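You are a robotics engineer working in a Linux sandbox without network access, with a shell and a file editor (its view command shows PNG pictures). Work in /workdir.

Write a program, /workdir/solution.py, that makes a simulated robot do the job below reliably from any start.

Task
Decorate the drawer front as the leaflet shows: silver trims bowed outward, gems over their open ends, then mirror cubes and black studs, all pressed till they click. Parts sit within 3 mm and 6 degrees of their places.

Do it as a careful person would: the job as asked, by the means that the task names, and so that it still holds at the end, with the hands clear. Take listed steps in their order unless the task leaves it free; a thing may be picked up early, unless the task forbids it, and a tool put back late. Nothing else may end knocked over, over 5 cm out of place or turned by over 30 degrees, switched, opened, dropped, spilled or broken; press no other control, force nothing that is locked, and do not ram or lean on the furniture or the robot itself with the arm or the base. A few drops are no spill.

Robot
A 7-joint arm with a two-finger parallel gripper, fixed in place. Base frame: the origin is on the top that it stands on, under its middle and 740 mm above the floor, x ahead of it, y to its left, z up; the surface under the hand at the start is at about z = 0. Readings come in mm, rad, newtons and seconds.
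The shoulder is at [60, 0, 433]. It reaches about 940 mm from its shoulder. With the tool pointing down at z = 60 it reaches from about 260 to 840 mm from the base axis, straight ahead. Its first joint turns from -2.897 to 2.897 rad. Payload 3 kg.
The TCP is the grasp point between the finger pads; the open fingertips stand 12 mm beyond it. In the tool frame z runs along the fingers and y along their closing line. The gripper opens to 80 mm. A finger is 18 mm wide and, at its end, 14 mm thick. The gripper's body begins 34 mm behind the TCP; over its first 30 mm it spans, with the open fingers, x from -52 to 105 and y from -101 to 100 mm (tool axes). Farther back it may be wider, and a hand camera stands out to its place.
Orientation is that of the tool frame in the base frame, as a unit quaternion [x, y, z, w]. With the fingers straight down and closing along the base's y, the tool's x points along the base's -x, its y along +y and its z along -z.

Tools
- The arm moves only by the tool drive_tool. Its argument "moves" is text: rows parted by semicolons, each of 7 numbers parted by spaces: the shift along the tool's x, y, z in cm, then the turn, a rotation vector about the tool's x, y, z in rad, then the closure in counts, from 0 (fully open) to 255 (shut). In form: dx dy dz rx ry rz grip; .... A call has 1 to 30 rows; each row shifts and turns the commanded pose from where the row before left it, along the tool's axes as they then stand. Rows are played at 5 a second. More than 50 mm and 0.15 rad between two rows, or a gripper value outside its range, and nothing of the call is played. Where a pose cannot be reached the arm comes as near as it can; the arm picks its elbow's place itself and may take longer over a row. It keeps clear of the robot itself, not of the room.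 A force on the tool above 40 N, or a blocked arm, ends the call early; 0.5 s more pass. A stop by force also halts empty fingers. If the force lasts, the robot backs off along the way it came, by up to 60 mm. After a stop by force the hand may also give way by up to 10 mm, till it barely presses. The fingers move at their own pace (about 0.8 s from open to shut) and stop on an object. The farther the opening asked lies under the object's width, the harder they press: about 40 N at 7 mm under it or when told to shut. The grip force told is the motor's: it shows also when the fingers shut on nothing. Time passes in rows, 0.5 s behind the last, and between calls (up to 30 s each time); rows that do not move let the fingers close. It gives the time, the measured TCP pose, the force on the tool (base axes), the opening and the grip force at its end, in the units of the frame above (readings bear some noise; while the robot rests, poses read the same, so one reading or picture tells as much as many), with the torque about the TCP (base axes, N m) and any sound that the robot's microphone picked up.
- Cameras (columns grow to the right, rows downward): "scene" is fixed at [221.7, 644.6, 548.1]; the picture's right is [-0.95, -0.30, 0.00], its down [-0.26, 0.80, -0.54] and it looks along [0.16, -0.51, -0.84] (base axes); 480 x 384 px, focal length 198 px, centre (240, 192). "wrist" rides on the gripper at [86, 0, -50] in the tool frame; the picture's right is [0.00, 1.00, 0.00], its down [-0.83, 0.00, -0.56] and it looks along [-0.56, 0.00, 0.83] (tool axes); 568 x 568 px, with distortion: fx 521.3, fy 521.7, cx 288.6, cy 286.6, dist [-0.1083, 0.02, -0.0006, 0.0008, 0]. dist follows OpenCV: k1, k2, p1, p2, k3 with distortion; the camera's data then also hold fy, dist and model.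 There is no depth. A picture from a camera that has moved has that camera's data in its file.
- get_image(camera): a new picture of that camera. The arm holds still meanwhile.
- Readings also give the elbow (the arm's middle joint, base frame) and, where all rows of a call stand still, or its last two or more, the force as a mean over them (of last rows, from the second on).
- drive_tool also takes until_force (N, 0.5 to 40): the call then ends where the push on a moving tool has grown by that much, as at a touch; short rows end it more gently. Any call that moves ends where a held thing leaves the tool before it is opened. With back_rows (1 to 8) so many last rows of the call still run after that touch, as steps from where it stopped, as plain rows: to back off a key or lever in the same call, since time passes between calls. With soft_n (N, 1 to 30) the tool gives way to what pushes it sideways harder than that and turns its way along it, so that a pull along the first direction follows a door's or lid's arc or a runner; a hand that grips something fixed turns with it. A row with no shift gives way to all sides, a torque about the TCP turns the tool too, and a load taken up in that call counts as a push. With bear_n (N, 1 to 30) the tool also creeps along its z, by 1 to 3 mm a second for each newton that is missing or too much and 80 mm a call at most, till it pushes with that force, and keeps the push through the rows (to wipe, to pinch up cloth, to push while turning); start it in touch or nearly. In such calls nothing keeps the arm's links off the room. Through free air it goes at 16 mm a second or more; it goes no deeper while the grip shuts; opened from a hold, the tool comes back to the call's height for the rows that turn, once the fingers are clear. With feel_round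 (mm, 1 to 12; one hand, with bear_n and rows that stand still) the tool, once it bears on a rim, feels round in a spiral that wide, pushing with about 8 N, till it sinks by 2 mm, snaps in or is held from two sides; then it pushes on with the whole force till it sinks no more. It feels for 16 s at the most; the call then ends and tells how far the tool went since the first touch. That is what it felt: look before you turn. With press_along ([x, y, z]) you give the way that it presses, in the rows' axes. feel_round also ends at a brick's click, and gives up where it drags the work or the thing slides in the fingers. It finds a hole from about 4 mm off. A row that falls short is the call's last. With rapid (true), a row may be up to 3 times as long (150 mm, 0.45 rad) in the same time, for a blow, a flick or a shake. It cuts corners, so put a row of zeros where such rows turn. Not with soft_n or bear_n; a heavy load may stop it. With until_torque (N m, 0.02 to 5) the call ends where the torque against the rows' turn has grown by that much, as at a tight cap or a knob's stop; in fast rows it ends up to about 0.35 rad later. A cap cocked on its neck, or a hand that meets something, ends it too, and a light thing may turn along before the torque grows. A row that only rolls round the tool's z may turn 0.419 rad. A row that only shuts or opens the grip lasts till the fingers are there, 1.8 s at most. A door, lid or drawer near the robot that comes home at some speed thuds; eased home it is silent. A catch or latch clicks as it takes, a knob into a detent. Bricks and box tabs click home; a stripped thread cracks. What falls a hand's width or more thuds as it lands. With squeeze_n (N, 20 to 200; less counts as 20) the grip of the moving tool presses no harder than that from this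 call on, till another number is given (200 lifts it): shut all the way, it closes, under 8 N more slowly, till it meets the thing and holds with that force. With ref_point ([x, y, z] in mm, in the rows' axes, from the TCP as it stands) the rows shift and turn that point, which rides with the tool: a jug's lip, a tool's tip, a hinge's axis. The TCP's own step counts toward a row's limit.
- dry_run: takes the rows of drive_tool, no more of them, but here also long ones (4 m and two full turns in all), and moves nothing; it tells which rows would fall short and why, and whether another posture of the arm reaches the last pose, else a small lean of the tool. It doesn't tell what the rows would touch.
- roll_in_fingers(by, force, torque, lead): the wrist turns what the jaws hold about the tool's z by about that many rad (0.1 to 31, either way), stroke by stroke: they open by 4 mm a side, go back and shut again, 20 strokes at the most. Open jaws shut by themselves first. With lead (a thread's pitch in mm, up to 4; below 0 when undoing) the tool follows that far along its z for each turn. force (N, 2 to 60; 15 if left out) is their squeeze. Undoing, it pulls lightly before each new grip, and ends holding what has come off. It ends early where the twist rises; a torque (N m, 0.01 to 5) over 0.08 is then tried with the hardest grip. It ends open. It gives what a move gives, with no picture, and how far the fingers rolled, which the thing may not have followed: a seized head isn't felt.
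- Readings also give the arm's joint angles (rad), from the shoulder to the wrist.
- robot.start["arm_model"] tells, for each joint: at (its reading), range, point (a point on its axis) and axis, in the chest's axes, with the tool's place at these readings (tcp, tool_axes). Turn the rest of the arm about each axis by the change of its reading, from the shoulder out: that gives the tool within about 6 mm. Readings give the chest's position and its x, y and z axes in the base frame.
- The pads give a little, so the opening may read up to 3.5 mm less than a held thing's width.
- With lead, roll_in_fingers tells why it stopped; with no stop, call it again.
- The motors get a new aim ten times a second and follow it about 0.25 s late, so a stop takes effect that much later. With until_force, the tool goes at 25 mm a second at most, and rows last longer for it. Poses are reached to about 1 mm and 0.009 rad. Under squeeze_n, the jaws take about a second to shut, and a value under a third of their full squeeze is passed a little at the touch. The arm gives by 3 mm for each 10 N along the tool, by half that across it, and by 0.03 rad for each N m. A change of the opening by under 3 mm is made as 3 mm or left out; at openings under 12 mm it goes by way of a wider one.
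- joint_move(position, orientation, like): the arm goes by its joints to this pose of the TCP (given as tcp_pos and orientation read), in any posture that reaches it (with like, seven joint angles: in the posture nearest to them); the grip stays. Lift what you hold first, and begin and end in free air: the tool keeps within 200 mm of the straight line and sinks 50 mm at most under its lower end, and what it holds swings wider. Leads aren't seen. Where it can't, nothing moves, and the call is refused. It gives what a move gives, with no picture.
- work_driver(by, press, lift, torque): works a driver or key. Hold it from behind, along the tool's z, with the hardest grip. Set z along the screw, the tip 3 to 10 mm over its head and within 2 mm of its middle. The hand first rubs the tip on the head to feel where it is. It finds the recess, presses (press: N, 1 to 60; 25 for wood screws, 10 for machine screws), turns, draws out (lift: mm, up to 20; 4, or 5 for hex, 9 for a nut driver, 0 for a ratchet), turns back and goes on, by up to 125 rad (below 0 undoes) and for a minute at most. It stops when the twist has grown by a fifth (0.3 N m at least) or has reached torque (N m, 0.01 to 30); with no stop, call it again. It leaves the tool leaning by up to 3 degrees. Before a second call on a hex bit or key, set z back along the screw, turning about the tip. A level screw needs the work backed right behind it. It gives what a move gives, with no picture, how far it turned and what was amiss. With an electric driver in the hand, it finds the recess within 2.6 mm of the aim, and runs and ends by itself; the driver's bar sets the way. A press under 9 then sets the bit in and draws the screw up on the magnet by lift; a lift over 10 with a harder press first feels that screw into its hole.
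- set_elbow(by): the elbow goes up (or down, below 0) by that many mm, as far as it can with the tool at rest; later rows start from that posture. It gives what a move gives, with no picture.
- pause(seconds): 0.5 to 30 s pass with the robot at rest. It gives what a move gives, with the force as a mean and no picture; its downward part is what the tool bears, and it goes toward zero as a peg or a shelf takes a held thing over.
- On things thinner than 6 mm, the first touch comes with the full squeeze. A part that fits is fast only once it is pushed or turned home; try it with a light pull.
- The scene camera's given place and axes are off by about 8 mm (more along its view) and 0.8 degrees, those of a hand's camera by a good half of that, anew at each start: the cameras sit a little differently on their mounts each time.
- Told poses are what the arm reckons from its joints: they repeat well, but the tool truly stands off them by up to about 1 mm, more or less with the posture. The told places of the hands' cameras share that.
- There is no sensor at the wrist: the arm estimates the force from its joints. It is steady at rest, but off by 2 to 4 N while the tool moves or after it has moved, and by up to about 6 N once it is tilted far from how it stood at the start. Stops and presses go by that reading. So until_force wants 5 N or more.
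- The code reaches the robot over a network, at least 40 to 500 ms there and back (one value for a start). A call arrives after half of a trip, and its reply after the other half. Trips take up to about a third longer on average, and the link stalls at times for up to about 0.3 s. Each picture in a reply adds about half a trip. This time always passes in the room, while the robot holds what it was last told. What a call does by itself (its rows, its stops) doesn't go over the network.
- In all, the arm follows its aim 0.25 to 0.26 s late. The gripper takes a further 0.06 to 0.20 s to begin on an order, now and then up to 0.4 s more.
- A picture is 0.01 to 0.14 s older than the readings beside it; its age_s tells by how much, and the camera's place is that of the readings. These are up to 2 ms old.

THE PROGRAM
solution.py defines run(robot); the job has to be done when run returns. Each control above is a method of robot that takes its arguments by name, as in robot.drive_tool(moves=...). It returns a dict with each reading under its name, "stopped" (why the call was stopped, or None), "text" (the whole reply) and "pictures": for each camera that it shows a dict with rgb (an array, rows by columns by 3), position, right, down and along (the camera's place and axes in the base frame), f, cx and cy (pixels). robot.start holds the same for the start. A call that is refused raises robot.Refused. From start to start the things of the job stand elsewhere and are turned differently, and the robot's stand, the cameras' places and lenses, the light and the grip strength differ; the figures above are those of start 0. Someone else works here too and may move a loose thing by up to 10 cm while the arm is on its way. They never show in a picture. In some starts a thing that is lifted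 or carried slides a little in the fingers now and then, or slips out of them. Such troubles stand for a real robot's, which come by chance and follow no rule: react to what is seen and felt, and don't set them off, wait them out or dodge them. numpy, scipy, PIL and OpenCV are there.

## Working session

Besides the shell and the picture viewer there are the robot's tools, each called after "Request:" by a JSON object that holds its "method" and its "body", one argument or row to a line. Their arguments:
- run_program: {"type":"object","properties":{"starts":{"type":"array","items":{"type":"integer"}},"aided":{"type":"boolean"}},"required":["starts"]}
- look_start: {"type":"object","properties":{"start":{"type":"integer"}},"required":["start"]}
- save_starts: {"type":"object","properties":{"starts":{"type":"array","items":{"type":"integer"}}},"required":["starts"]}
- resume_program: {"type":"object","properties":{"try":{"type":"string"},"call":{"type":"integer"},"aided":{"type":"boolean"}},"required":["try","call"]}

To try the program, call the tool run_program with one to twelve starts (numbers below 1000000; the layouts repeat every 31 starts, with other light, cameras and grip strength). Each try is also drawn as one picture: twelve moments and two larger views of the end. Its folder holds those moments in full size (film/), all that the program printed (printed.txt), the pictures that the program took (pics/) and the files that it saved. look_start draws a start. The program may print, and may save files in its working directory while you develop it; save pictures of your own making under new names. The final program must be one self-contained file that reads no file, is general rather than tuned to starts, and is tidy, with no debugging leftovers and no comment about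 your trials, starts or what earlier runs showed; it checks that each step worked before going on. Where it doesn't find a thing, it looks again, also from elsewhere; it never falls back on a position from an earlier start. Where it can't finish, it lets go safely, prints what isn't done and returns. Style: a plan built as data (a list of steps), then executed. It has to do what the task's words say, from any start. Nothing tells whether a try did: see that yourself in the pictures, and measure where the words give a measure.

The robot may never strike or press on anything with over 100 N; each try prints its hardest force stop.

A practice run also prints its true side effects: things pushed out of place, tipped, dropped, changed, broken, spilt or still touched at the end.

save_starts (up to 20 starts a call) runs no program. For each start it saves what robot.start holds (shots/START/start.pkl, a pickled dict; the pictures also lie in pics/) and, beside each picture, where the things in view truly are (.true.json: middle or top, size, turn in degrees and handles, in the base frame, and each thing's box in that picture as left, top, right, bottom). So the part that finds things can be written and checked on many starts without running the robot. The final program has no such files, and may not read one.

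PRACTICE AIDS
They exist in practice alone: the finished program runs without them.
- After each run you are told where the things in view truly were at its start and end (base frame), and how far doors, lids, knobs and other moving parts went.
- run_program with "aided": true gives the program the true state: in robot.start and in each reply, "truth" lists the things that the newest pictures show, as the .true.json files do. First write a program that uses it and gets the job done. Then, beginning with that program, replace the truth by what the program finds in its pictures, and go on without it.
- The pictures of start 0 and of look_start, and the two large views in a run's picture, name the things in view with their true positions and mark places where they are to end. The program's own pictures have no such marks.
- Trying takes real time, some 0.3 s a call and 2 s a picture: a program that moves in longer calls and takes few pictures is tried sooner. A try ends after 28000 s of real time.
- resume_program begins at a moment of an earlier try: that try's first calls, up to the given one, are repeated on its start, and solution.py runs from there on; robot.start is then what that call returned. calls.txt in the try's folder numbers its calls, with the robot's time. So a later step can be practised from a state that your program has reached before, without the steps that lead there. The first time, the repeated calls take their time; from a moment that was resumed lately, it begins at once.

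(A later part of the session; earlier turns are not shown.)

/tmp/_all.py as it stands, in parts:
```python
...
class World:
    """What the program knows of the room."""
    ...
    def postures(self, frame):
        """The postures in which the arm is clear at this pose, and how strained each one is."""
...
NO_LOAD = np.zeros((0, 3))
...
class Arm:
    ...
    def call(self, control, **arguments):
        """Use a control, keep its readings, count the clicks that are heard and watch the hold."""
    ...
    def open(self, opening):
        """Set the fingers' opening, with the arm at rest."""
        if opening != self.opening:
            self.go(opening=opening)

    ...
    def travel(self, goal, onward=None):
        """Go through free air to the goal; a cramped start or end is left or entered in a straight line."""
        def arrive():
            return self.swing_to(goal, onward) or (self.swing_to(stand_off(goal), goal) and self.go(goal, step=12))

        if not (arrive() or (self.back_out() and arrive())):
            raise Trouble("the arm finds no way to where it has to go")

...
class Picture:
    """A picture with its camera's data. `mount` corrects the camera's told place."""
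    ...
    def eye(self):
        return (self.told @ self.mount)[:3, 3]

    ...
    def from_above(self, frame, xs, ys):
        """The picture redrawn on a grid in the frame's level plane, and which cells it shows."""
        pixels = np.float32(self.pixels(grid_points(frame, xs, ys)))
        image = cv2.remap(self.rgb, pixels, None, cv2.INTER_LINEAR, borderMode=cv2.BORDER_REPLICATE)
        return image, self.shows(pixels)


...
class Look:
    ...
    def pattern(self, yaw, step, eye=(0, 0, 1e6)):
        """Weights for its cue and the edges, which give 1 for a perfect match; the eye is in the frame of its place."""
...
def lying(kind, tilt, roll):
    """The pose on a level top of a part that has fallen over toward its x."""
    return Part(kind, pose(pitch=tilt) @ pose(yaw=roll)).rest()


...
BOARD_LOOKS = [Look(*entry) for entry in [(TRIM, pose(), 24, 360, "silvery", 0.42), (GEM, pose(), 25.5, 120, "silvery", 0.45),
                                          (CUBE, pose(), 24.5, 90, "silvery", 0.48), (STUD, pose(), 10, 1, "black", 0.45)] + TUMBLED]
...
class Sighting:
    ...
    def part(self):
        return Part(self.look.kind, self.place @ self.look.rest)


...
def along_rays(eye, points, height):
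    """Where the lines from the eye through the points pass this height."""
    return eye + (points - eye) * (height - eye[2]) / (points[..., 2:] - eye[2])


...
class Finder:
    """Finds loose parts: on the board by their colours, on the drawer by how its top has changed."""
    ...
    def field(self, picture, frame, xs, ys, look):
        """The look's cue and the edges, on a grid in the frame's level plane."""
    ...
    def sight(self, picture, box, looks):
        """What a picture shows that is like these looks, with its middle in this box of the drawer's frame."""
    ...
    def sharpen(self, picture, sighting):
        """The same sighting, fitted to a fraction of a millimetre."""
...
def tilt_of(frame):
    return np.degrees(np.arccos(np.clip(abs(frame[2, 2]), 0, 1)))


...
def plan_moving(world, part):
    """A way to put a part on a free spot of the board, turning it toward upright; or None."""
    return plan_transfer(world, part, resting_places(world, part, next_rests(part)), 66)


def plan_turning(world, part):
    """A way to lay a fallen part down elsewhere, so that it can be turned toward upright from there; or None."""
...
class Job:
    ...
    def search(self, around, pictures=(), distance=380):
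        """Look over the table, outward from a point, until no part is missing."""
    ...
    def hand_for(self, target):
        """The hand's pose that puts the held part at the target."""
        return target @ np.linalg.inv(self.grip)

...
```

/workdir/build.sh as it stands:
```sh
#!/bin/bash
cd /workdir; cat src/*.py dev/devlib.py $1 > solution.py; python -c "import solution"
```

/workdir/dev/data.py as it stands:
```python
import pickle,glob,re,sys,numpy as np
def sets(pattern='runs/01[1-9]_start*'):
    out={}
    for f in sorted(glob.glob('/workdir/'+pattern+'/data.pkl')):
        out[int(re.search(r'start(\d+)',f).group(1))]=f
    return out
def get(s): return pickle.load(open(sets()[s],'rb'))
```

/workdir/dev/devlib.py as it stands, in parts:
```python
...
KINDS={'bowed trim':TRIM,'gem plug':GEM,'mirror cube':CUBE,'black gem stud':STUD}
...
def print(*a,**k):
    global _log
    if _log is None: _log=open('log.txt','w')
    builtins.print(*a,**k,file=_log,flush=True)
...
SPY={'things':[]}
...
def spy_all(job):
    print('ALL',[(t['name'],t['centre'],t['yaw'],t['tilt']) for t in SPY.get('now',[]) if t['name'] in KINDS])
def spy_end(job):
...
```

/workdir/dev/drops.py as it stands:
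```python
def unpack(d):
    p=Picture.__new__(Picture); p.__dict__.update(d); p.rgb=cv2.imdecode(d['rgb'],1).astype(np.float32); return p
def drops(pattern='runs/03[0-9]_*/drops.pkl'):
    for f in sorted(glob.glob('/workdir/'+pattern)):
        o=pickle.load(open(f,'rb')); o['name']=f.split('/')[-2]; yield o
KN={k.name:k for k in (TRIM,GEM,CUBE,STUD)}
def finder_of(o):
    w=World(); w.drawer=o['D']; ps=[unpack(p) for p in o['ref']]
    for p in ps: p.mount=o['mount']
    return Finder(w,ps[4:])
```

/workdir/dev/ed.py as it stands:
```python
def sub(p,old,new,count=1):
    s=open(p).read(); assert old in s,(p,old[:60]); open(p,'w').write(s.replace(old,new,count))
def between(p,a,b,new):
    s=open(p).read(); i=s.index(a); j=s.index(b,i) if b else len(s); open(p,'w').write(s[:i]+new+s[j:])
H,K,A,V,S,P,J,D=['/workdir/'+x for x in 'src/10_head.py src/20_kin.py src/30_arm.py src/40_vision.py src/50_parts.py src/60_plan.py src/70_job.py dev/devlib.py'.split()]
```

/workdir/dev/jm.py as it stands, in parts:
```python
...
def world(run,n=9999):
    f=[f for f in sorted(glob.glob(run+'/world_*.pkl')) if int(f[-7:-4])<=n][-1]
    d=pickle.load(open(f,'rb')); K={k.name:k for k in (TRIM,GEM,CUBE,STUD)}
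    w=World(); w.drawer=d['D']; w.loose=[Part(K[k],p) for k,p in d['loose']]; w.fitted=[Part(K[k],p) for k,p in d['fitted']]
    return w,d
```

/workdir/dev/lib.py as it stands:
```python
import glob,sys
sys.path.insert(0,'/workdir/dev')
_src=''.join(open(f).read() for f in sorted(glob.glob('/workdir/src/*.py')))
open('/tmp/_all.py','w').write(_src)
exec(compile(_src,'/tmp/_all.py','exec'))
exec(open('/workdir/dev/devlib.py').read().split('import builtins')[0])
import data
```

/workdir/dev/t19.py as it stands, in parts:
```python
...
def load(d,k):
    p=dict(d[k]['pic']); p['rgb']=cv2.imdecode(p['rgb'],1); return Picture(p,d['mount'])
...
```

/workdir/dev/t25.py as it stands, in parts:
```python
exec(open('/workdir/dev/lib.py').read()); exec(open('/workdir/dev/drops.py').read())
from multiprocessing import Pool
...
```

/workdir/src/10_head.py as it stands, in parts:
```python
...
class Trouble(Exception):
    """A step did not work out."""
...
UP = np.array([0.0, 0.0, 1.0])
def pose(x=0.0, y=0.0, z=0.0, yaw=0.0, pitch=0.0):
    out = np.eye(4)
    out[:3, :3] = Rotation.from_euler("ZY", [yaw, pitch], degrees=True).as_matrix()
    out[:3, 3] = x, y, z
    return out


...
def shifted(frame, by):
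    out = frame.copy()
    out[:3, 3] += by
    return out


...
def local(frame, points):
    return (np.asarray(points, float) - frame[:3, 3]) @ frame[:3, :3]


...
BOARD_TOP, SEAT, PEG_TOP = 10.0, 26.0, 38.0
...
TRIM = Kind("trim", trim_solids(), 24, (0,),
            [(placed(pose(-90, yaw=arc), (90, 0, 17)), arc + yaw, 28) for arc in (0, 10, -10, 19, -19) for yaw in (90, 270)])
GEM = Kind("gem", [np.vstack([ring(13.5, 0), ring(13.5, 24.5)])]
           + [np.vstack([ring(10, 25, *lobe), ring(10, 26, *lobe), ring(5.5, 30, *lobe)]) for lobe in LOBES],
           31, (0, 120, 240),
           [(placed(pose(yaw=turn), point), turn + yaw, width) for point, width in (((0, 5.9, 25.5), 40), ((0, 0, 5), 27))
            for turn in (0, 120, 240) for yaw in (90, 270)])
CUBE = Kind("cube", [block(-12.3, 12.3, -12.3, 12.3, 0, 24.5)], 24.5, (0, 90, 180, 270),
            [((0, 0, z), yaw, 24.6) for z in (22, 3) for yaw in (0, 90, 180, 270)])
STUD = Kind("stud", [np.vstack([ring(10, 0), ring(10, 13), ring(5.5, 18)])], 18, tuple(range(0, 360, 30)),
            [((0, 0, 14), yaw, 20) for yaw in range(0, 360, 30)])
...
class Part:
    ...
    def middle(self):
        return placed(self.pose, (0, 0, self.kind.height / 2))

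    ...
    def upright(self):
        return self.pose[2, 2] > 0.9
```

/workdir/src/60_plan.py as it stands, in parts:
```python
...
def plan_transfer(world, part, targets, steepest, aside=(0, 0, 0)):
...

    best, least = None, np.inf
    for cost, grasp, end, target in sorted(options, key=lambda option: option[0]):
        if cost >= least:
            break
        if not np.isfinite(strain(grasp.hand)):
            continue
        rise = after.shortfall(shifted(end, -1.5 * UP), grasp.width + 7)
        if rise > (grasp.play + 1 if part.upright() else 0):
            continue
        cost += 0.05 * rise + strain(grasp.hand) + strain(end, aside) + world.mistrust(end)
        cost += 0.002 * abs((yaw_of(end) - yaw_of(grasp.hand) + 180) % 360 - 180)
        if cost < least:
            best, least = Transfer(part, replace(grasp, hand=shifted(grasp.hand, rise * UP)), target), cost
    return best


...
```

```bash
cat /tmp/bash_jobs.1000/e7000d9bc1c4/stdout /tmp/bash_jobs.1000/e7000d9bc1c4/stderr; cat /tmp/a.txt /tmp/b.txt | sort -n | sed -E 's/ [tgcs][0-9.]+\/[0-9]+//g' | tr '\n' ';'; top -bn1 | head -12
```

```text
0 16s;1 12s;2 11s;3 17s;4 19s [move 2.8 50>26];5 16s [push [209.  43.  27.] [46.  0.  0.]] [move 9.7 10>53];6 16s;7 16s;8 16s;9 15s [move 3.1 50>26];10 11s;11 17s;12 11s [move 2.9 50>26];13 11s -;14 19s;15 15s [move 2.9 50>26] -;16 10s [move 2.8 50>26] - -;17 14s;18 16s [move 2.9 50>26] -;19 12s;20 10s -;21 11s [move 3.9 50>26];22 10s -;23 7s - - -;24 13s - - - - -;25 16s - -;26 7s [move 1.9 43>20] -;27 14s [move 2.9 50>26];28 15s;30 8s -;top - 04:06:15 up  5:43,  0 users,  load average: 1.00, 0.93, 0.59
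Tasks: 82 total, 2 running, 80 sleep, 0 d-sleep, 0 stopped, 0 zombie
%Cpu(s): 50.0 us,  2.5 sy,  0.0 ni, 47.5 id,  0.0 wa,  0.0 hi,  0.0 si,  0.0 st 
MiB Mem :   3984.7 total,   3584.5 free,    421.4 used,    205.7 buff/cache     
MiB Swap:      0.0 total,      0.0 free,      0.0 used.   3563.4 avail Mem 

  PID USER      PR  NI    VIRT    RES    SHR S  %CPU  %MEM     TIME+ COMMAND
 6595 agent     20   0  524492 126680  53160 R  99.2   3.1  10:46.20 python3.13
    1 root      10 -10   65676  13508   9888 S   0.0   0.3   1:09.54 process_a+
    2 root      20   0       0      0      0 S   0.0   0.0   0:00.00 kthreadd
    3 root      20   0       0      0      0 S   0.0   0.0   0:00.00 pool_work+
    4 root       0 -20       0      0      0 I   0.0   0.0   0:00.00 kworker/R+
```

```bash
kill -- -$(cat /tmp/bash_jobs.1000/e7000d9bc1c4/pid); cd /workdir && timeout 300 python -u - <<'EOF'
exec(open('/workdir/dev/lib.py').read())
import time
for D in (pose(260,345,0,-90),pose(260,245,0,-90)):
  w=World(); w.drawer=D
  for name,rest,kind in [('gem84',lying(GEM,84,-90),GEM),('cube90',lying(CUBE,90,0),CUBE),('stud90',lying(STUD,90,0),STUD)]:
    t=time.time()
    for spot in ((-100,140),(100,140),(-300,0)):
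      res=''
      for yaw in range(0,360,30):
        p=Part(kind,w.drawer@pose(*spot,BOARD_TOP,yaw)@rest); w.loose=[p]
        tr=plan_moving(w,p); 
        res+=' . ' if tr is None else '%2d '%tilt_of(tr.grasp.hand)
      print(name,spot,res)
    print('%.1fs'%((time.time()-t)/36))
EOF
```

```text
gem84 (-100, 140) 10  .  .  .  .  . 10 43  9 42 20 37 
gem84 (100, 140) 10  .  .  .  .  . 10 43 20 42 10 42 
gem84 (-300, 0) 37 42 25 49 25 25 25 30 49 49 25 37 
0.9s
cube90 (-100, 140)  .  .  .  .  .  .  . 43  . 42 20 20 
cube90 (100, 140)  .  .  .  .  .  .  . 43 37 42  . 42 
cube90 (-300, 0) 42 42 37 49 25 25 25 25 49 49 37 42 
0.6s
stud90 (-100, 140)  .  .  .  .  .  .  .  .  .  .  . 42 
stud90 (100, 140)  .  .  .  .  .  .  . 43  .  .  .  . 
stud90 (-300, 0) 42 42 25 49 25 25 25 25 49 49 25 42 
0.3s
gem84 (-100, 140) 10  .  .  .  .  . 10 43  9 37 20 42 
gem84 (100, 140) 10  .  .  .  .  . 10 43 20 42 10 42 
gem84 (-300, 0) 42 42 25 49 50 42 49 50 49 49 25 37 
1.1s
cube90 (-100, 140)  .  .  .  .  .  .  . 43  . 42 20 42 
cube90 (100, 140)  .  .  .  .  .  .  . 43 37 42  . 42 
cube90 (-300, 0) 42 42 37 49 50 42 49 50 49 49 37 42 
0.7s
stud90 (-100, 140)  .  .  .  .  .  .  . 43  .  .  .  . 
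stud90 (100, 140)  .  .  .  .  .  .  . 43  .  .  .  . 
stud90 (-300, 0) 42 42 25 49 50 42 49 50 49 49 25 42 
0.3s
```

```bash
cd /workdir && python - <<'EOF'
exec(open('/workdir/dev/ed.py').read())
sub(P,"if rise > (grasp.play + 1 if part.upright() else 0):","if rise > (grasp.play + 1 if abs(target[2, 2] - part.pose[2, 2]) < 0.05 else 0):   # a tilted part cannot be held higher")
EOF
timeout 400 python -u - <<'EOF'
exec(open('/workdir/dev/lib.py').read())
import time
for D in (pose(260,345,0,-90),):
  w=World(); w.drawer=D
  for name,rest,kind in [('gem84',lying(GEM,84,-90),GEM),('cube90',lying(CUBE,90,0),CUBE),('stud90',lying(STUD,90,0),STUD)]:
    res=[]
    t=time.time()
    for yaw in (0,50,100,150):
        p=Part(kind,w.drawer@pose(-100,140,BOARD_TOP,yaw)@rest); w.loose=[p]
        tr=plan_moving(w,p); tag=''
        if not tr: tr=plan_turning(w,p); tag='T'
        res.append('None' if tr is None else tag+'%d>%d(%d)'%(tilt_of(tr.grasp.hand),tilt_of(tr.target@np.linalg.inv(p.pose)@tr.grasp.hand),tr.grasp.width))
    print(name,res,'%.1fs'%((time.time()-t)/4))
EOF
```

```text
gem84 ['10>62(40)', 'T0>0(27)', 'T0>0(27)', 'T0>0(27)'] 1.5s
cube90 ['T10>10(24)', 'T0>0(24)', 'T0>0(24)', 'T0>0(24)'] 2.3s
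stud90 ['T10>10(20)', 'T0>0(20)', 'T0>0(20)', 'T0>0(20)'] 1.3s
```

```bash
cd /workdir && cat > dev/e7.py <<'EOF'

_insert=Job.insert; _done=set(); _rng=[]
def insert(self,target,aside):
    arm=self.arm; n=len(self.world.fitted)
    if not _rng:
        _rng.append(np.random.default_rng(int(abs(arm.robot.start['pictures']['wrist']['f']*1000))%10000))
        _rng.append({int(_rng[0].integers(0,2)),int(_rng[0].integers(2,4)),int(_rng[0].integers(4,6)),int(_rng[0].integers(6,8)),int(_rng[0].integers(8,10)),int(_rng[0].integers(10,12))})
    rng=_rng[0]
    if n in _rng[1] and n not in _done:
        _done.add(n); home=self.hand_for(target)
        a=shifted(home,50*UP+aside); d=(arm.pose-home)[:3,3]*(1,1,0); L=np.linalg.norm(d); d/=L
        mode=rng.choice(['hover','move','move'])
        if mode=='move':
            a=shifted(a,d*rng.uniform(50,max(60,L)))
            if not len(self.world.postures(a)[0]): a=shifted(home,50*UP+aside); mode='hover'
        arm.travel(a)
        arm.load=NO_LOAD
        if mode=='move':
            row=' '.join('%.4f'%v for v in -d@a[:3,:3]*1.5)+' 0 0 0 '
            arm.call('drive_tool',moves=';'.join(row+'60' for i in range(3))); arm.aim=arm.pose; arm.opening=61
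        else: arm.open(arm.load_width+14)
        raise Trouble('DELIBERATE drop, '+mode)
    _insert(self,target,aside)
Job.insert=insert
EOF
python - <<'EOF'
exec(open('/workdir/dev/ed.py').read())
sub(D,"    print('ALL',[(t['name'],t['centre'],t['yaw'],t['tilt']) for t in SPY.get('now',[]) if t['name'] in KINDS])",
"    print('ALL',[(KINDS[t['name']].name,local(job.world.drawer,t['centre']).round().tolist(),t['tilt']) for t in SPY.get('now',[]) if t['name'] in KINDS and not any(np.linalg.norm((p.middle()-t['centre'])[:2])<10 for p in job.world.fitted)])")
EOF
./build.sh dev/e7.py
```

```text
(no output)
```

Request:
{"method": "run_program", "body": {
  "starts": [11,13,14,16],
  "aided": true
}}

```text
start 11: the program ran to its end; ended at 1196 s after 696 calls; force stops 0; side effects: none; picture: runs/032_start11/film.png
truly, at the start (base frame, mm): bowed trim middle [234.0, 645.0, 22.0], turned -94.0 degrees; bowed trim middle [236.0, 45.0, 22.0], turned -86.0 degrees; gem plug middle [398.0, 630.0, 25.0], turned -160.0 degrees; gem plug middle [299.0, 738.0, 25.0], turned -79.0 degrees; gem plug middle [421.0, 96.0, 25.0], turned -121.0 degrees; gem plug middle [370.0, -62.0, 25.0], turned 119.0 degrees; mirror cube middle [398.0, 570.0, 22.0], turned -159.0 degrees; mirror cube middle [393.0, 388.0, 22.0], turned -159.0 degrees; mirror cube middle [389.0, 260.0, 22.0], turned 44.0 degrees; mirror cube middle [400.0, 170.0, 22.0], turned 36.0 degrees; black gem stud middle [236.0, 716.0, 19.0], turned -31.0 degrees; drawer front middle [260.0, 345.0, 24.0], turned -90.0 degrees
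truly, at the end (base frame, mm): bowed trim middle [261.0, 518.0, 38.0], turned 90.0 degrees; bowed trim middle [260.0, 173.0, 38.0], turned -90.0 degrees; gem plug middle [326.0, 506.0, 41.0], turned 30.0 degrees; gem plug middle [198.0, 511.0, 41.0], turned 150.0 degrees; gem plug middle [325.0, 185.0, 41.0], turned 149.0 degrees; mirror cube middle [235.0, 346.0, 38.0], turned -90.0 degrees; mirror cube middle [260.0, 358.0, 38.0], turned 90.0 degrees; mirror cube middle [285.0, 345.0, 38.0], turned 0.0 degrees; black gem stud middle [260.0, 425.0, 35.0], turned 159.0 degrees; drawer front middle [260.0, 345.0, 24.0], turned -90.0 degrees; green project board middle [305.0, 345.0, 13.0], turned -90.0 degrees; leaflet middle [577.0, 345.0, 133.0], turned -90.0 degrees

start 13: the program ran to its end; ended at 1827 s after 1077 calls; force stops 0; side effects: none; picture: runs/032_start13/film.png
truly, at the start (base frame, mm): bowed trim middle [234.0, 645.0, 22.0], turned -94.0 degrees; bowed trim middle [236.0, 45.0, 22.0], turned -86.0 degrees; gem plug middle [406.0, 401.0, 25.0], turned 19.0 degrees; gem plug middle [410.0, 730.0, 25.0], turned -170.0 degrees; gem plug middle [340.0, 68.0, 25.0], turned 42.0 degrees; gem plug middle [418.0, -55.0, 25.0], turned -92.0 degrees; mirror cube middle [409.0, 592.0, 22.0], turned -36.0 degrees; mirror cube middle [399.0, 518.0, 22.0], turned -168.0 degrees; mirror cube middle [396.0, 234.0, 22.0], turned -97.0 degrees; mirror cube middle [407.0, 139.0, 22.0], turned -171.0 degrees; black gem stud middle [225.0, -40.0, 19.0], turned -90.0 degrees; leaflet middle [577.0, 345.0, 133.0], turned -90.0 degrees; green project board middle [305.0, 345.0, 13.0], turned -90.0 degrees; drawer front middle [260.0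, 345.0, 24.0], turned -90.0 degrees
truly, at the end (base frame, mm): bowed trim middle [263.0, 517.0, 38.0], turned 88.0 degrees; bowed trim middle [261.0, 172.0, 38.0], turned -90.0 degrees; gem plug middle [327.0, 179.0, 41.0], turned 30.0 degrees; gem plug middle [327.0, 510.0, 41.0], turned 149.0 degrees; gem plug middle [199.0, 505.0, 41.0], turned 30.0 degrees; gem plug middle [194.0, 182.0, 41.0], turned -90.0 degrees; mirror cube middle [236.0, 345.0, 38.0], turned 90.0 degrees; mirror cube middle [261.0, 332.0, 38.0], turned -90.0 degrees; mirror cube middle [287.0, 345.0, 38.0], turned -180.0 degrees; black gem stud middle [380.0, 314.0, 19.0], turned -128.0 degrees; black gem stud middle [264.0, -2.0, 19.0], turned -20.0 degrees; leaflet middle [577.0, 345.0, 133.0], turned -90.0 degrees; green project board middle [305.0, 345.0, 13.0], turned -90.0 degrees; drawer front middle [261.0, 345.0, 24.0], turned -90.0 degrees

start 14: the program ran to its end; ended at 1438 s after 752 calls; force stops 1, the hardest at 40 N; side effects: none; picture: runs/032_start14/film.png
truly, at the start (base frame, mm): bowed trim middle [215.0, 603.0, 22.0], turned -118.0 degrees; bowed trim middle [236.0, -5.0, 22.0], turned -86.0 degrees; gem plug middle [367.0, 561.0, 25.0], turned 15.0 degrees; gem plug middle [435.0, 661.0, 25.0], turned -50.0 degrees; gem plug middle [408.0, -99.0, 25.0], turned 36.0 degrees; gem plug middle [316.0, -130.0, 25.0], turned 120.0 degrees; mirror cube middle [402.0, 510.0, 22.0], turned -3.0 degrees; mirror cube middle [404.0, 322.0, 22.0], turned 153.0 degrees; mirror cube middle [410.0, 180.0, 22.0], turned -88.0 degrees; mirror cube middle [406.0, 91.0, 22.0], turned 82.0 degrees; black gem stud middle [225.0, 680.0, 19.0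], turned -90.0 degrees; black gem stud middle [255.0, -72.0, 19.0], turned 38.0 degrees; drawer front middle [260.0, 295.0, 24.0], turned -90.0 degrees; green project board middle [305.0, 295.0, 13.0], turned -90.0 degrees; leaflet middle [578.0, 287.0, 133.0], turned -90.0 degrees
truly, at the end (base frame, mm): bowed trim middle [260.0, 122.0, 38.0], turned -88.0 degrees; bowed trim middle [259.0, 468.0, 38.0], turned 90.0 degrees; gem plug middle [325.0, 130.0, 41.0], turned 31.0 degrees; gem plug middle [325.0, 456.0, 41.0], turned 31.0 degrees; gem plug middle [192.0, 458.0, 41.0], turned -89.0 degrees; gem plug middle [197.0, 135.0, 41.0], turned 149.0 degrees; mirror cube middle [259.0, 308.0, 38.0], turned 90.0 degrees; mirror cube middle [259.0, 283.0, 38.0], turned 90.0 degrees; mirror cube middle [234.0, 295.0, 38.0], turned 90.0 degrees; mirror cube middle [285.0, 295.0, 38.0], turned 90.0 degrees; black gem stud middle [259.0, 375.0, 35.0], turned -97.0 degrees; black gem stud middle [260.0, 215.0, 35.0], turned 154.0 degrees; drawer front middle [259.0, 295.0, 24.0], turned -90.0 degrees; green project board middle [305.0, 295.0, 13.0], turned -90.0 degrees; leaflet middle [578.0, 287.0, 133.0], turned -90.0 degrees

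start 16: the program ran to its end; ended at 1242 s after 621 calls; force stops 0; side effects: none; picture: runs/032_start16/film.png
truly, at the start (base frame, mm): bowed trim middle [232.0, 557.0, 22.0], turned -53.0 degrees; bowed trim middle [236.0, -55.0, 22.0], turned -86.0 degrees; gem plug middle [439.0, 278.0, 25.0], turned -119.0 degrees; gem plug middle [381.0, 634.0, 25.0], turned 128.0 degrees; gem plug middle [317.0, -215.0, 13.0], turned -19.0 degrees; gem plug middle [427.0, -172.0, 25.0], turned -42.0 degrees; mirror cube middle [410.0, 435.0, 22.0], turned -98.0 degrees; mirror cube middle [410.0, 360.0, 22.0], turned -93.0 degrees; mirror cube middle [402.0, 155.0, 22.0], turned -59.0 degrees; mirror cube middle [406.0, 21.0, 22.0], turned 144.0 degrees; leaflet middle [577.0, 245.0, 133.0], turned -90.0 degrees; green project board middle [305.0, 245.0, 13.0], turned -90.0 degrees; drawer front middle [260.0, 245.0, 24.0], turned -90.0 degrees
truly, at the end (base frame, mm): bowed trim middle [258.0, 418.0, 38.0], turned 90.0 degrees; bowed trim middle [258.0, 72.0, 38.0], turned -90.0 degrees; gem plug middle [325.0, 79.0, 41.0], turned 30.0 degrees; gem plug middle [325.0, 411.0, 41.0], turned 150.0 degrees; gem plug middle [197.0, 411.0, 41.0], turned 151.0 degrees; gem plug middle [196.0, 85.0, 41.0], turned 149.0 degrees; mirror cube middle [285.0, 245.0, 38.0], turned -90.0 degrees; mirror cube middle [259.0, 258.0, 38.0], turned -90.0 degrees; mirror cube middle [259.0, 232.0, 38.0], turned 0.0 degrees; mirror cube middle [106.0, 246.0, 12.0], turned -3.0 degrees; drawer front middle [259.0, 245.0, 24.0], turned -90.0 degrees; green project board middle [305.0, 245.0, 13.0], turned -90.0 degrees
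```

```bash
cd /workdir && for s in 11 13 14 16; do echo == $s; grep -E "^(the |Stopped|All|DROP|STOP|SOUND|MOVED|REFUSED|END)" runs/032_start$s/log.txt | cut -c1-130 | uniq -c | sed 's/^ *//'; done
```

```text
== 11
1 the right trim: DELIBERATE drop, move
1 the left trim: the fingers did not close on the trim as expected
1 the far right gem: DELIBERATE drop, move
1 the far left gem: DELIBERATE drop, move
1 the left cube: DELIBERATE drop, move
1 the near cube: DELIBERATE drop, hover
1 the right stud: DELIBERATE drop, move
1 All parts are fitted.
1 END 1196.3 calls 672 fitted 12
== 13
1 the right trim: DELIBERATE drop, move
1 the far right gem: DELIBERATE drop, move
1 the far left gem: DELIBERATE drop, move
1 the left cube: DELIBERATE drop, move
1 the near cube: DELIBERATE drop, hover
1 REFUSED it found no way there; nothing moved [0.18 0.45 0.02 2.88 1.96 0.03 1.38] [array([-0.2 ,  0.58,  0.74,  2.95,  1.39, -0.39
1 REFUSED it found no way there; nothing moved [0.18 0.45 0.02 2.88 1.96 0.03 1.38] [array([-0.24, -0.3 ,  0.  ,  2.5 ,  0.  ,  0.95
1 the right stud: DELIBERATE drop, move
1 the right stud: the pegs were not found
14 the right stud: the stud has slid in the fingers
1 Stopped: the right stud could not be fitted. Not done: the right stud, the left stud.
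1 END 1826.8 calls 1025 fitted 10
== 14
1 the right trim: DELIBERATE drop, move
1 STOP call 57 drive_tool stopped in row 5: the force on the tool passed its limit at 40 N (the readings are from after the stop); t
1 the far right gem: DELIBERATE drop, move
1 the far right gem: the fingers did not close on the gem as expected
1 the far left gem: DELIBERATE drop, move
1 the near left gem: the gem has slid in the fingers
1 the left cube: DELIBERATE drop, move
1 the far cube: the cube has slid in the fingers
1 the near cube: DELIBERATE drop, hover
1 the near cube: the cube has slid in the fingers
1 the right stud: DELIBERATE drop, move
1 All parts are fitted.
1 END 1437.6 calls 722 fitted 12
== 16
1 the right trim: DELIBERATE drop, move
1 the far right gem: DELIBERATE drop, move
1 the far right gem: the fingers did not close on the gem as expected
1 the far left gem: DELIBERATE drop, move
1 the far left gem: the gem has slid in the fingers
1 the left cube: DELIBERATE drop, move
1 the near cube: DELIBERATE drop, hover
1 Stopped: the near cube could not be fitted. Not done: the near cube, the right stud, the left stud.
1 END 1242.0 calls 601 fitted 9
```

```bash
cd /workdir && grep -vE "^(JM|  press|  eased|shut|tap|touch|$)" runs/032_start13/log.txt | awk '/right stud/{f=1} f' | cut -c1-170 | head -48; echo; grep -B8 -A6 "^STOP" runs/032_start14/log.txt | cut -c1-200
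```

```text
STEP the right stud 941.4
inspect stud [(7, np.float64(0.66)), (3, np.float64(0.8))]
pick stud grasp [225.82 -40.77  26.38] yaw 180 z [-0.17 -0.   -0.98] open 36
REFUSED it found no way there; nothing moved [0.18 0.45 0.02 2.88 1.96 0.03 1.38] [array([-0.2 ,  0.58,  0.74,  2.95,  1.39, -0.39,  1.77])]
REFUSED it found no way there; nothing moved [0.18 0.45 0.02 2.88 1.96 0.03 1.38] [array([-0.24, -0.3 ,  0.  ,  2.5 ,  0.  ,  0.95,  1.38]), array([ 0.26, -0.3 ,  0.  ,  
WIDTH call 532 drive_tool 18.8 -> 61.0 [240.3, 91.1, 91.6]
the right stud: DELIBERATE drop, move
search [('stud', array([-466.,  -53.,    0.]), np.True_), ('stud', array([352.,  11.,  20.]), np.False_)]
ALL [('stud', [347.0, 3.0, 19.0], 89)]
inspect stud [(7, np.float64(0.73)), (3, np.float64(0.89))]
pick stud grasp [209.29 808.45  17.35] yaw 90 z [-0.    0.34 -0.94] open 36
GRIP call 552 d [-0.84 -0.9   0.5 ] dyaw -0.0 tilt 179
slide stud 0.37 1.41
GRIP call 561 d [ 0.06  0.18 -0.2 ] dyaw 0.0 tilt 179
slide stud 0.39 1.30
GRIP call 570 d [-1.   -0.72  0.4 ] dyaw -0.0 tilt 180
slide stud 0.39 1.37
GRIP call 578 d [-0.7  -0.22  0.2 ] dyaw -0.0 tilt 180
slide stud 0.36 1.36
GRIP call 587 d [-0.75 -0.53  0.3 ] dyaw -0.0 tilt 179
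slide stud 0.38 1.35
GRIP call 595 d [-0.8  -0.62 -0.2 ] dyaw -0.0 tilt 180
slide stud 0.38 1.35
GRIP call 604 d [-0.65 -0.33 -0.3 ] dyaw -0.0 tilt 179
slide stud 0.38 1.36
GRIP call 612 d [-0.4  -0.02  0.1 ] dyaw -0.0 tilt 180
slide stud 0.38 1.29
GRIP call 621 d [-0.39 -0.21  0.3 ] dyaw 0.0 tilt 180
slide stud 0.37 1.30
GRIP call 629 d [-0.59 -0.01  0.  ] dyaw 0.0 tilt 180
slide stud 0.38 1.40
GRIP call 637 d [-0.65  0.09 -0.3 ] dyaw 0.0 tilt 179
slide stud 0.40 1.37
GRIP call 645 d [-0.87  0.02  0.4 ] dyaw -0.0 tilt 180
slide stud 0.37 1.36
GRIP call 654 d [-0.67  0.02  0.7 ] dyaw -0.0 tilt 180
slide stud 0.39 1.33
GRIP call 663 d [-0.81 -0.89  0.4 ] dyaw 0.0 tilt 180
slide stud 0.37 1.32
the right stud: the pegs were not found
set down [380.77 314.65  10.  ] [381.35 314.35  27.8 ] [ 0.3  -0.17 -0.94]
inspect stud [(7, np.float64(0.67)), (3, np.float64(0.84))]
pick stud grasp [381.6  315.06  26.38] yaw 30 z [-0.15 -0.09 -0.98] open 36
GRIP call 696 d [ 0.1  -0.41  0.2 ] dyaw -0.0 tilt 179
slide stud 0.17 0.77
the right stud: the stud has slid in the fingers
set down [380.77 314.65  10.  ] [379.98 314.24  26.4 ] [-0.15 -0.09 -0.99]
inspect stud [(7, np.float64(0.68)), (3, np.float64(0.84))]

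JM 46 102.0 [1.009, 0.805, 0.284, 1.918, -0.075, 0.417, -1.382] [0.278, 0.376, 0.408, 2.954, 0.96, -0.043, -3.432] [0.284, 0.377, 0.412, 2.951, 0.988, -0.047, -3.445]
GRIP call 51 d [ 0.77 -0.93  0.59] dyaw 1.2 tilt 1
slide trim 0.43 1.78
tap [0. 0. 0.] [ 0.05 -0.73  5.5 ] #52 t 113.3 [258.5, 115.4, 48.0] F [1.3, -2.7, 2.1] T [0.05, 0.11, -0.08] w 27.7 34.6 ['stopped in row 1']
  press 4.2 #53 t 115.1 [258.6, 115.4, 46.7] F [1.8, -0.9, 2.5] T [-0.01, 0.41, -0.12] w 27.7 35.1 []
  press 3.1 #54 t 116.9 [259.1, 115.3, 45.6] F [3.3, 0.0, 2.0] T [-0.13, 0.49, -0.01] w 27.7 35.1 []
  press 0.6 #55 t 118.6 [259.2, 115.4, 43.1] F [1.5, -0.1, 3.3] T [-0.06, 0.29, 0.04] w 27.7 34.6 []
  press -0.6 #56 t 121.1 [258.8, 115.3, 41.9] F [1.7, -1.3, -1.5] T [-0.14, 0.0, -0.27] w 27.7 34.9 []
STOP call 57 drive_tool stopped in row 5: the force on the tool passed its limit at 40 N (the readings are from after the stop); the commanded pose is now the measured one
  press -2.7 #57 t 123.4 [259.0, 115.3, 39.8] F [-1.1, -0.8, 1.4] T [0.09, -0.14, -0.03] w 27.7 35.2 ['stopped in row 5']
  press -2.8 #58 t 125.2 [259.4, 115.4, 39.7] F [-1.3, -0.6, 7.5] T [-0.2, 0.01, -0.11] w 27.7 34.6 []
  press -2.8 #59 t 126.9 [259.5, 115.3, 39.7] F [-2.2, 0.1, 13.2] T [-0.15, 0.0, -0.08] w 27.7 35.1 []
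  press -2.9 #60 t 128.7 [259.7, 115.1, 39.6] F [-2.4, 4.3, 22.0] T [-0.03, -0.05, 0.02] w 27.7 35.8 []
  press -2.9 #61 t 130.5 [259.9, 115.2, 39.6] F [-0.9, -0.3, 22.1] T [-0.09, -0.03, -0.13] w 27.7 34.7 []
  press -2.9 #62 t 132.2 [260.1, 115.1, 39.6] F [-2.7, 3.1, 38.4] T [-0.36, 0.09, -0.33] w 27.7 34.7 []
```

```bash
cd /workdir && for s in 14 16; do grep -B3 "has slid" runs/032_start$s/log.txt | grep -E "^(GRIP|slide)" | cut -c1-120; done; grep -vE "^(JM|  press|  eased|shut|tap|touch|$)" runs/032_start16/log.txt | awk '/near cube: DEL/{f=1} f' | cut -c1-170 | head -12; grep -h socket runs/032_*/log.txt | awk '{printf "%s/%s ", $2,$3}'
```

```text
GRIP call 298 d [-0.   -1.8   0.02] dyaw 15.0 tilt 0
slide gem 0.07 0.43
GRIP call 451 d [ 1.21 -0.6  -2.  ] dyaw 0.1 tilt 0
slide cube 0.47 0.86
GRIP call 612 d [ 1.46  0.24 -3.6 ] dyaw -0.0 tilt 0
slide cube 0.48 0.75
GRIP call 245 d [-0.75  1.8  -2.82] dyaw -2.8 tilt 5
slide gem 0.21 0.56
the near cube: DELIBERATE drop, hover
inspect cube [(11, np.float64(0.41))]
inspect cube [(11, np.float64(0.31))]
inspect cube [(11, np.float64(0.42))]
inspect cube [(11, np.float64(0.42))]
inspect cube [(11, np.float64(0.4))]
inspect cube [(11, np.float64(0.32))]
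inspect cube [(11, np.float64(0.32))]
search [('stud', array([-473.,  -51.,    0.]), np.True_), ('stud', array([350., -51.,  10.]), np.True_), ('cube', array([  -1., -155.,    0.]), np.True_)]
ALL [('cube', [-1.0, -153.0, 12.0], 90)]
inspect cube []
search [('stud', array([-473.,  -51.,    0.]), np.True_), ('stud', array([350., -51.,  10.]), np.True_), ('cube', array([  -2., -154.,    0.]), np.True_)]
-0.00/0.01 -0.03/-0.02 0.10/0.22 0.03/0.08 0.08/0.09 0.03/0.04 -0.01/-0.01 0.09/0.12 -0.02/-0.01 0.07/0.12 0.02/0.04 0.03/0.03 0.08/0.11 0.02/0.06 -0.20/-0.18 -0.01/0.01 0.88/0.93 -0.00/0.01 0.75/0.77 -0.01/-0.00 -0.05/-0.04 -0.09/-0.08 0.01/0.01 0.22/0.22 -0.08/-0.07 -0.06/-0.04 -0.07/-0.06 -0.03/-0.00 0.15/0.16 -0.11/-0.09 -0.10/-0.09 -0.08/-0.02 -0.04/-0.03 -0.10/-0.10 -0.10/-0.09 -0.10/-0.09 -0.05/-0.01 -0.14/-0.12 0.20/0.21 -0.09/-0.08 0.75/0.77 -0.10/-0.09 0.69/0.73 -0.10/-0.09 -0.11/-0.10 0.03/0.05 -0.08/-0.07 0.22/0.23 0.69/0.71 -0.13/-0.12 -0.10/-0.09 -0.11/-0.10 -0.05/-0.00 0.14/0.15 -0.12/-0.11 -0.13/-0.12 -0.04/-0.03 -0.12/-0.11 0.18/0.18 -0.13/-0.12 -0.14/-0.13 -0.03/0.00 -0.12/-0.11 -0.04/0.14 0.68/0.69 -0.14/-0.13 -0.12/-0.10 -0.09/-0.07 -0.10/-0.05 0.11/0.11 -0.07/-0.06 0.70/0.72 -0.13/-0.12 0.67/0.70 -0.12/-0.11 -0.10/-0.09 -0.02/-0.01 -0.12/-0.11 0.18/0.18 -0.13/-0.12 -0.12/-0.11 -0.03/0.01 -0.06/-0.05 -0.04/-0.00 -0.11/-0.09 -0.09/-0.08 -0.11/-0.09 -0.09/-0.02 0.16/0.17 -0.12/-0.11 -0.12/-0.11 -0.01/0.02 -0.13/-0.11 0.19/0.20 -0.10/-0.09 -0.14/-0.13 -0.15/-0.15 -0.09/-0.08 0.20/0.20 
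```

```bash
cd /workdir && ls runs/032_start13/pics | grep png | tail -3; grep -n get_image runs/032_start13/calls.txt | awk -F: '{print $2}' | awk '$1>520 && $1<730' | cut -c1-40 | tr '\n' ';'; echo; grep get_image runs/032_start16/calls.txt | tail -4 | cut -c1-50; ls runs/032_start16/pics | grep png | tail -6; ls runs/032_start13/pics | grep png | sed -n '118,150p' | tr '\n' ' '
```

```text
978_wrist.png
987_wrist.png
998_wrist.png
523 913.9 s get_image;532 925.1 s get_image;543 948.7 s get_image;549 963.0 s get_image;555 972.7 s get_image;558 981.8 s get_image;565 996.0 s get_image;574 1008.7 s get_image;583 1022.0 s get_image;592 1035.8 s get_image;600 1047.9 s get_image;609 1061.9 s get_image;617 1074.5 s get_image;626 1087.6 s get_image;634 1100.2 s get_image;643 1114.2 s get_image;651 1125.9 s get_image;659 1138.9 s get_image;667 1152.0 s get_image;676 1165.4 s get_image;685 1179.0 s get_image;704 1225.7 s get_image;711 1239.2 s get_image;720 1249.3 s get_image;
613 1218.3 s get_image
615 1222.3 s get_image
617 1230.0 s get_image
619 1234.0 s get_image
666_wrist.png
668_wrist.png
670_wrist.png
672_wrist.png
674_wrist.png
677_wrist.png
693_wrist.png 702_wrist.png 710_wrist.png 718_wrist.png 726_wrist.png 736_wrist.png 745_wrist.png 765_wrist.png 772_wrist.png 781_wrist.png 791_wrist.png 798_wrist.png 808_wrist.png 818_wrist.png 824_wrist.png 833_wrist.png 843_wrist.png 851_wrist.png 859_wrist.png 869_wrist.png 875_wrist.png 884_wrist.png 895_wrist.png 902_wrist.png 910_wrist.png 920_wrist.png 927_wrist.png 936_wrist.png 947_wrist.png 954_wrist.png 962_wrist.png 972_wrist.png 978_wrist.png 
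```

```bash
cd /workdir && cat > dev/pic.py <<'EOF'
import os,cv2,numpy as np
def pic_path(run,call):
    calls=[int(l.split()[0]) for l in open(f'/workdir/runs/{run}/calls.txt') if 'get_image' in l]
    files=sorted((f for f in os.listdir(f'/workdir/runs/{run}/pics') if f.endswith('wrist.png')),key=lambda f:int(f.split('_')[0]))
    return f'/workdir/runs/{run}/pics/'+files[len(files)-len(calls)+calls.index(call)]
EOF
python - <<'EOF'
exec(open('/workdir/dev/pic.py').read())
def crop(run,call,r=60,c=(288,286)):
    im=cv2.imread(pic_path(run,call)); return cv2.resize(im[c[1]-r:c[1]+r,c[0]-r:c[0]+r],(280,280),interpolation=cv2.INTER_CUBIC)
a=[crop('032_start13',523),crop('032_start13',549),crop('032_start13',704),cv2.resize(cv2.imread(pic_path('032_start16',619)),(280,280)),cv2.resize(cv2.imread(pic_path('032_start16',617)),(280,280))]
cv2.imwrite('/tmp/m.png',np.hstack(a))
EOF
```

```text
(no output)
```

View /tmp/m.png

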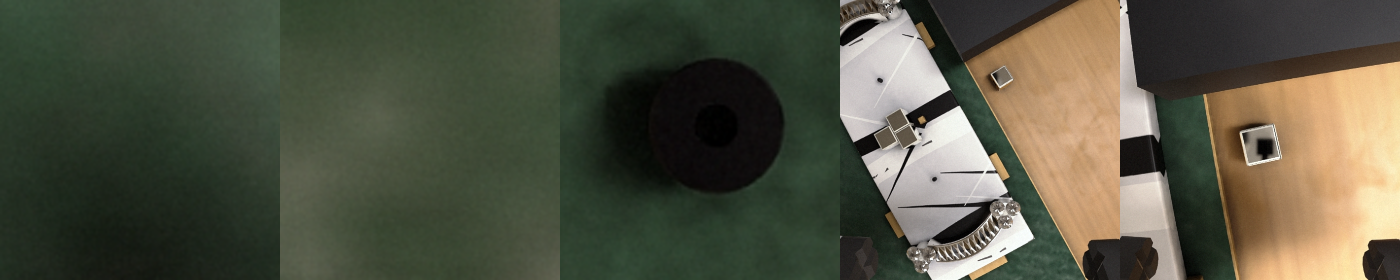

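```bash
cd /workdir && cat >> dev/pic.py <<'EOF'
import json,pickle,glob
def world_of(run,call=10**6):
    f=[f for f in sorted(glob.glob(f'/workdir/runs/{run}/world_*.pkl'),key=lambda f:int(f.split('_')[-1][:-4]))]
    f=[g for g in f if int(g.split('_')[-1][:-4])<=call] or f[:1]
    o=pickle.load(open(f[-1],'rb')); w=World(); w.drawer=o['D']; KN={k.name:k for k in (TRIM,GEM,CUBE,STUD)}
    w.loose=[Part(KN[k],p) for k,p in o['loose']]; w.fitted=[Part(KN[k],p) for k,p in o['fitted']]
    F=Finder.__new__(Finder); F.world=w; F.white=o['white']; return w,F,o
def picture_of(path,mount):
    d=json.load(open(path[:-3]+'json')); d['rgb']=cv2.imread(path)[...,::-1]; return Picture(d,mount)
EOF
python - <<'EOF'
exec(open('/workdir/dev/lib.py').read()); exec(open('/workdir/dev/pic.py').read()); exec(open('/workdir/dev/drops.py').read())
w,F,o=world_of('032_start16'); p=picture_of(pic_path('032_start16',617),o['mount'])
for lv in (24.5,14.5):
    L=replace(BOARD_LOOKS[2],least=0.2); 
    xs=np.arange(-40,40,1.25); f=F.field(p,shifted(w.drawer,(lv+10)*UP),xs,xs-153,L)
    print(lv,max(cv2.matchTemplate(f,L.pattern(y,1.25),cv2.TM_CCORR).max() for y in range(0,90,10)), f[...,0].mean())
s=F.sight(p,(-75,75,-230,-80),[L])[0]; print(s.score,F.sharpen(p,s).score)
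tiles=[]
for run in ('032_start11','032_start13','032_start14','028_start21','028_start26'):
    w,F,o=world_of(run); n=0
    for f in sorted(glob.glob(f'/workdir/runs/{run}/pics/*wrist.png'),key=lambda f:-int(os.path.basename(f).split('_')[0]))[:60]:
        p=picture_of(f,o['mount'])
        if not 170<p.eye()[2]<215: continue
        c=along_rays(p.eye(),p.eye()+p.told[:3,2]*100,19); x,y,_=local(w.drawer,c)
        ss=F.sight(p,(x-10,x+10,y-10,y+10),[BOARD_LOOKS[3]])
        if ss and n<3:
            n+=1; s=F.sharpen(p,ss[0]); sp=np.arange(-14,14,0.2)
            im=p.from_above(shifted(s.place,16*UP),sp,sp)[0]; tiles.append((255*(im/255)**0.5)[...,::-1])
while len(tiles)%8: tiles.append(0*tiles[0])
cv2.imwrite('/tmp/m.png',np.vstack([np.hstack(tiles[i:i+8]) for i in range(0,len(tiles),8)]))
EOF
```

```text
24.5 0.4180093 0.053041622
14.5 0.544104 0.060031913
0.44407272 0.720465362071991[ WARN:0@4.283] global loadsave.cpp:1063 imwrite_ Unsupported depth image for selected encoder is fallbacked to CV_8U.
```

View /tmp/m.png

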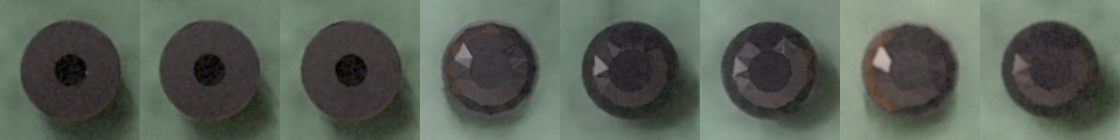

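```bash
cd /workdir && cat > dev/slides.py <<'EOF'
import sys,re,glob,numpy as np
R={}
for f in sum((glob.glob(a+'/log.txt') for a in sys.argv[1:]),[]):
    g=None
    for l in open(f):
        if l.startswith('GRIP'):
            m=re.search(r'\[(.*)\] dyaw (\S+) tilt (\d+)',l); g=m and (np.array(m[1].split(),float),float(m[2]),int(m[3]))
        if l.startswith('slide'):
            _,k,a,b=l.split()
            if g and g[2]>90: continue
            off=g and (np.linalg.norm(g[0])>2.6 or abs(g[1])>4 or g[2]>4)
            R.setdefault((k,'?' if not g else 'off' if off else 'ok'),[]).append(float(b)); g=None
for k,v in sorted(R.items()): v=sorted(v); print(k,len(v),v[:7],'..',v[len(v)//2],v[-3:])
EOF
python dev/slides.py 'runs/028_*' 'runs/03[0-2]_*'
```

```text
('cube', 'off') 2 [0.75, 0.88] .. 0.88 [0.75, 0.88]
('cube', 'ok') 28 [0.86, 1.21, 1.32, 1.35, 1.36, 1.36, 1.37] .. 1.43 [1.57, 1.58, 1.63]
('gem', 'off') 12 [0.43, 0.51, 0.56, 0.61, 0.63, 0.63, 0.69] .. 0.69 [0.74, 0.79, 0.81]
('gem', 'ok') 40 [1.48, 1.64, 1.7, 2.24, 2.27, 2.44, 2.47] .. 2.88 [3.65, 3.69, 3.75]
('stud', 'ok') 9 [0.9, 1.35, 1.37, 1.39, 1.42, 1.43, 1.45] .. 1.42 [1.45, 1.5, 1.52]
('trim', 'ok') 20 [1.24, 1.47, 1.48, 1.5, 1.52, 1.62, 1.63] .. 1.71 [1.78, 1.8, 1.93]
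```

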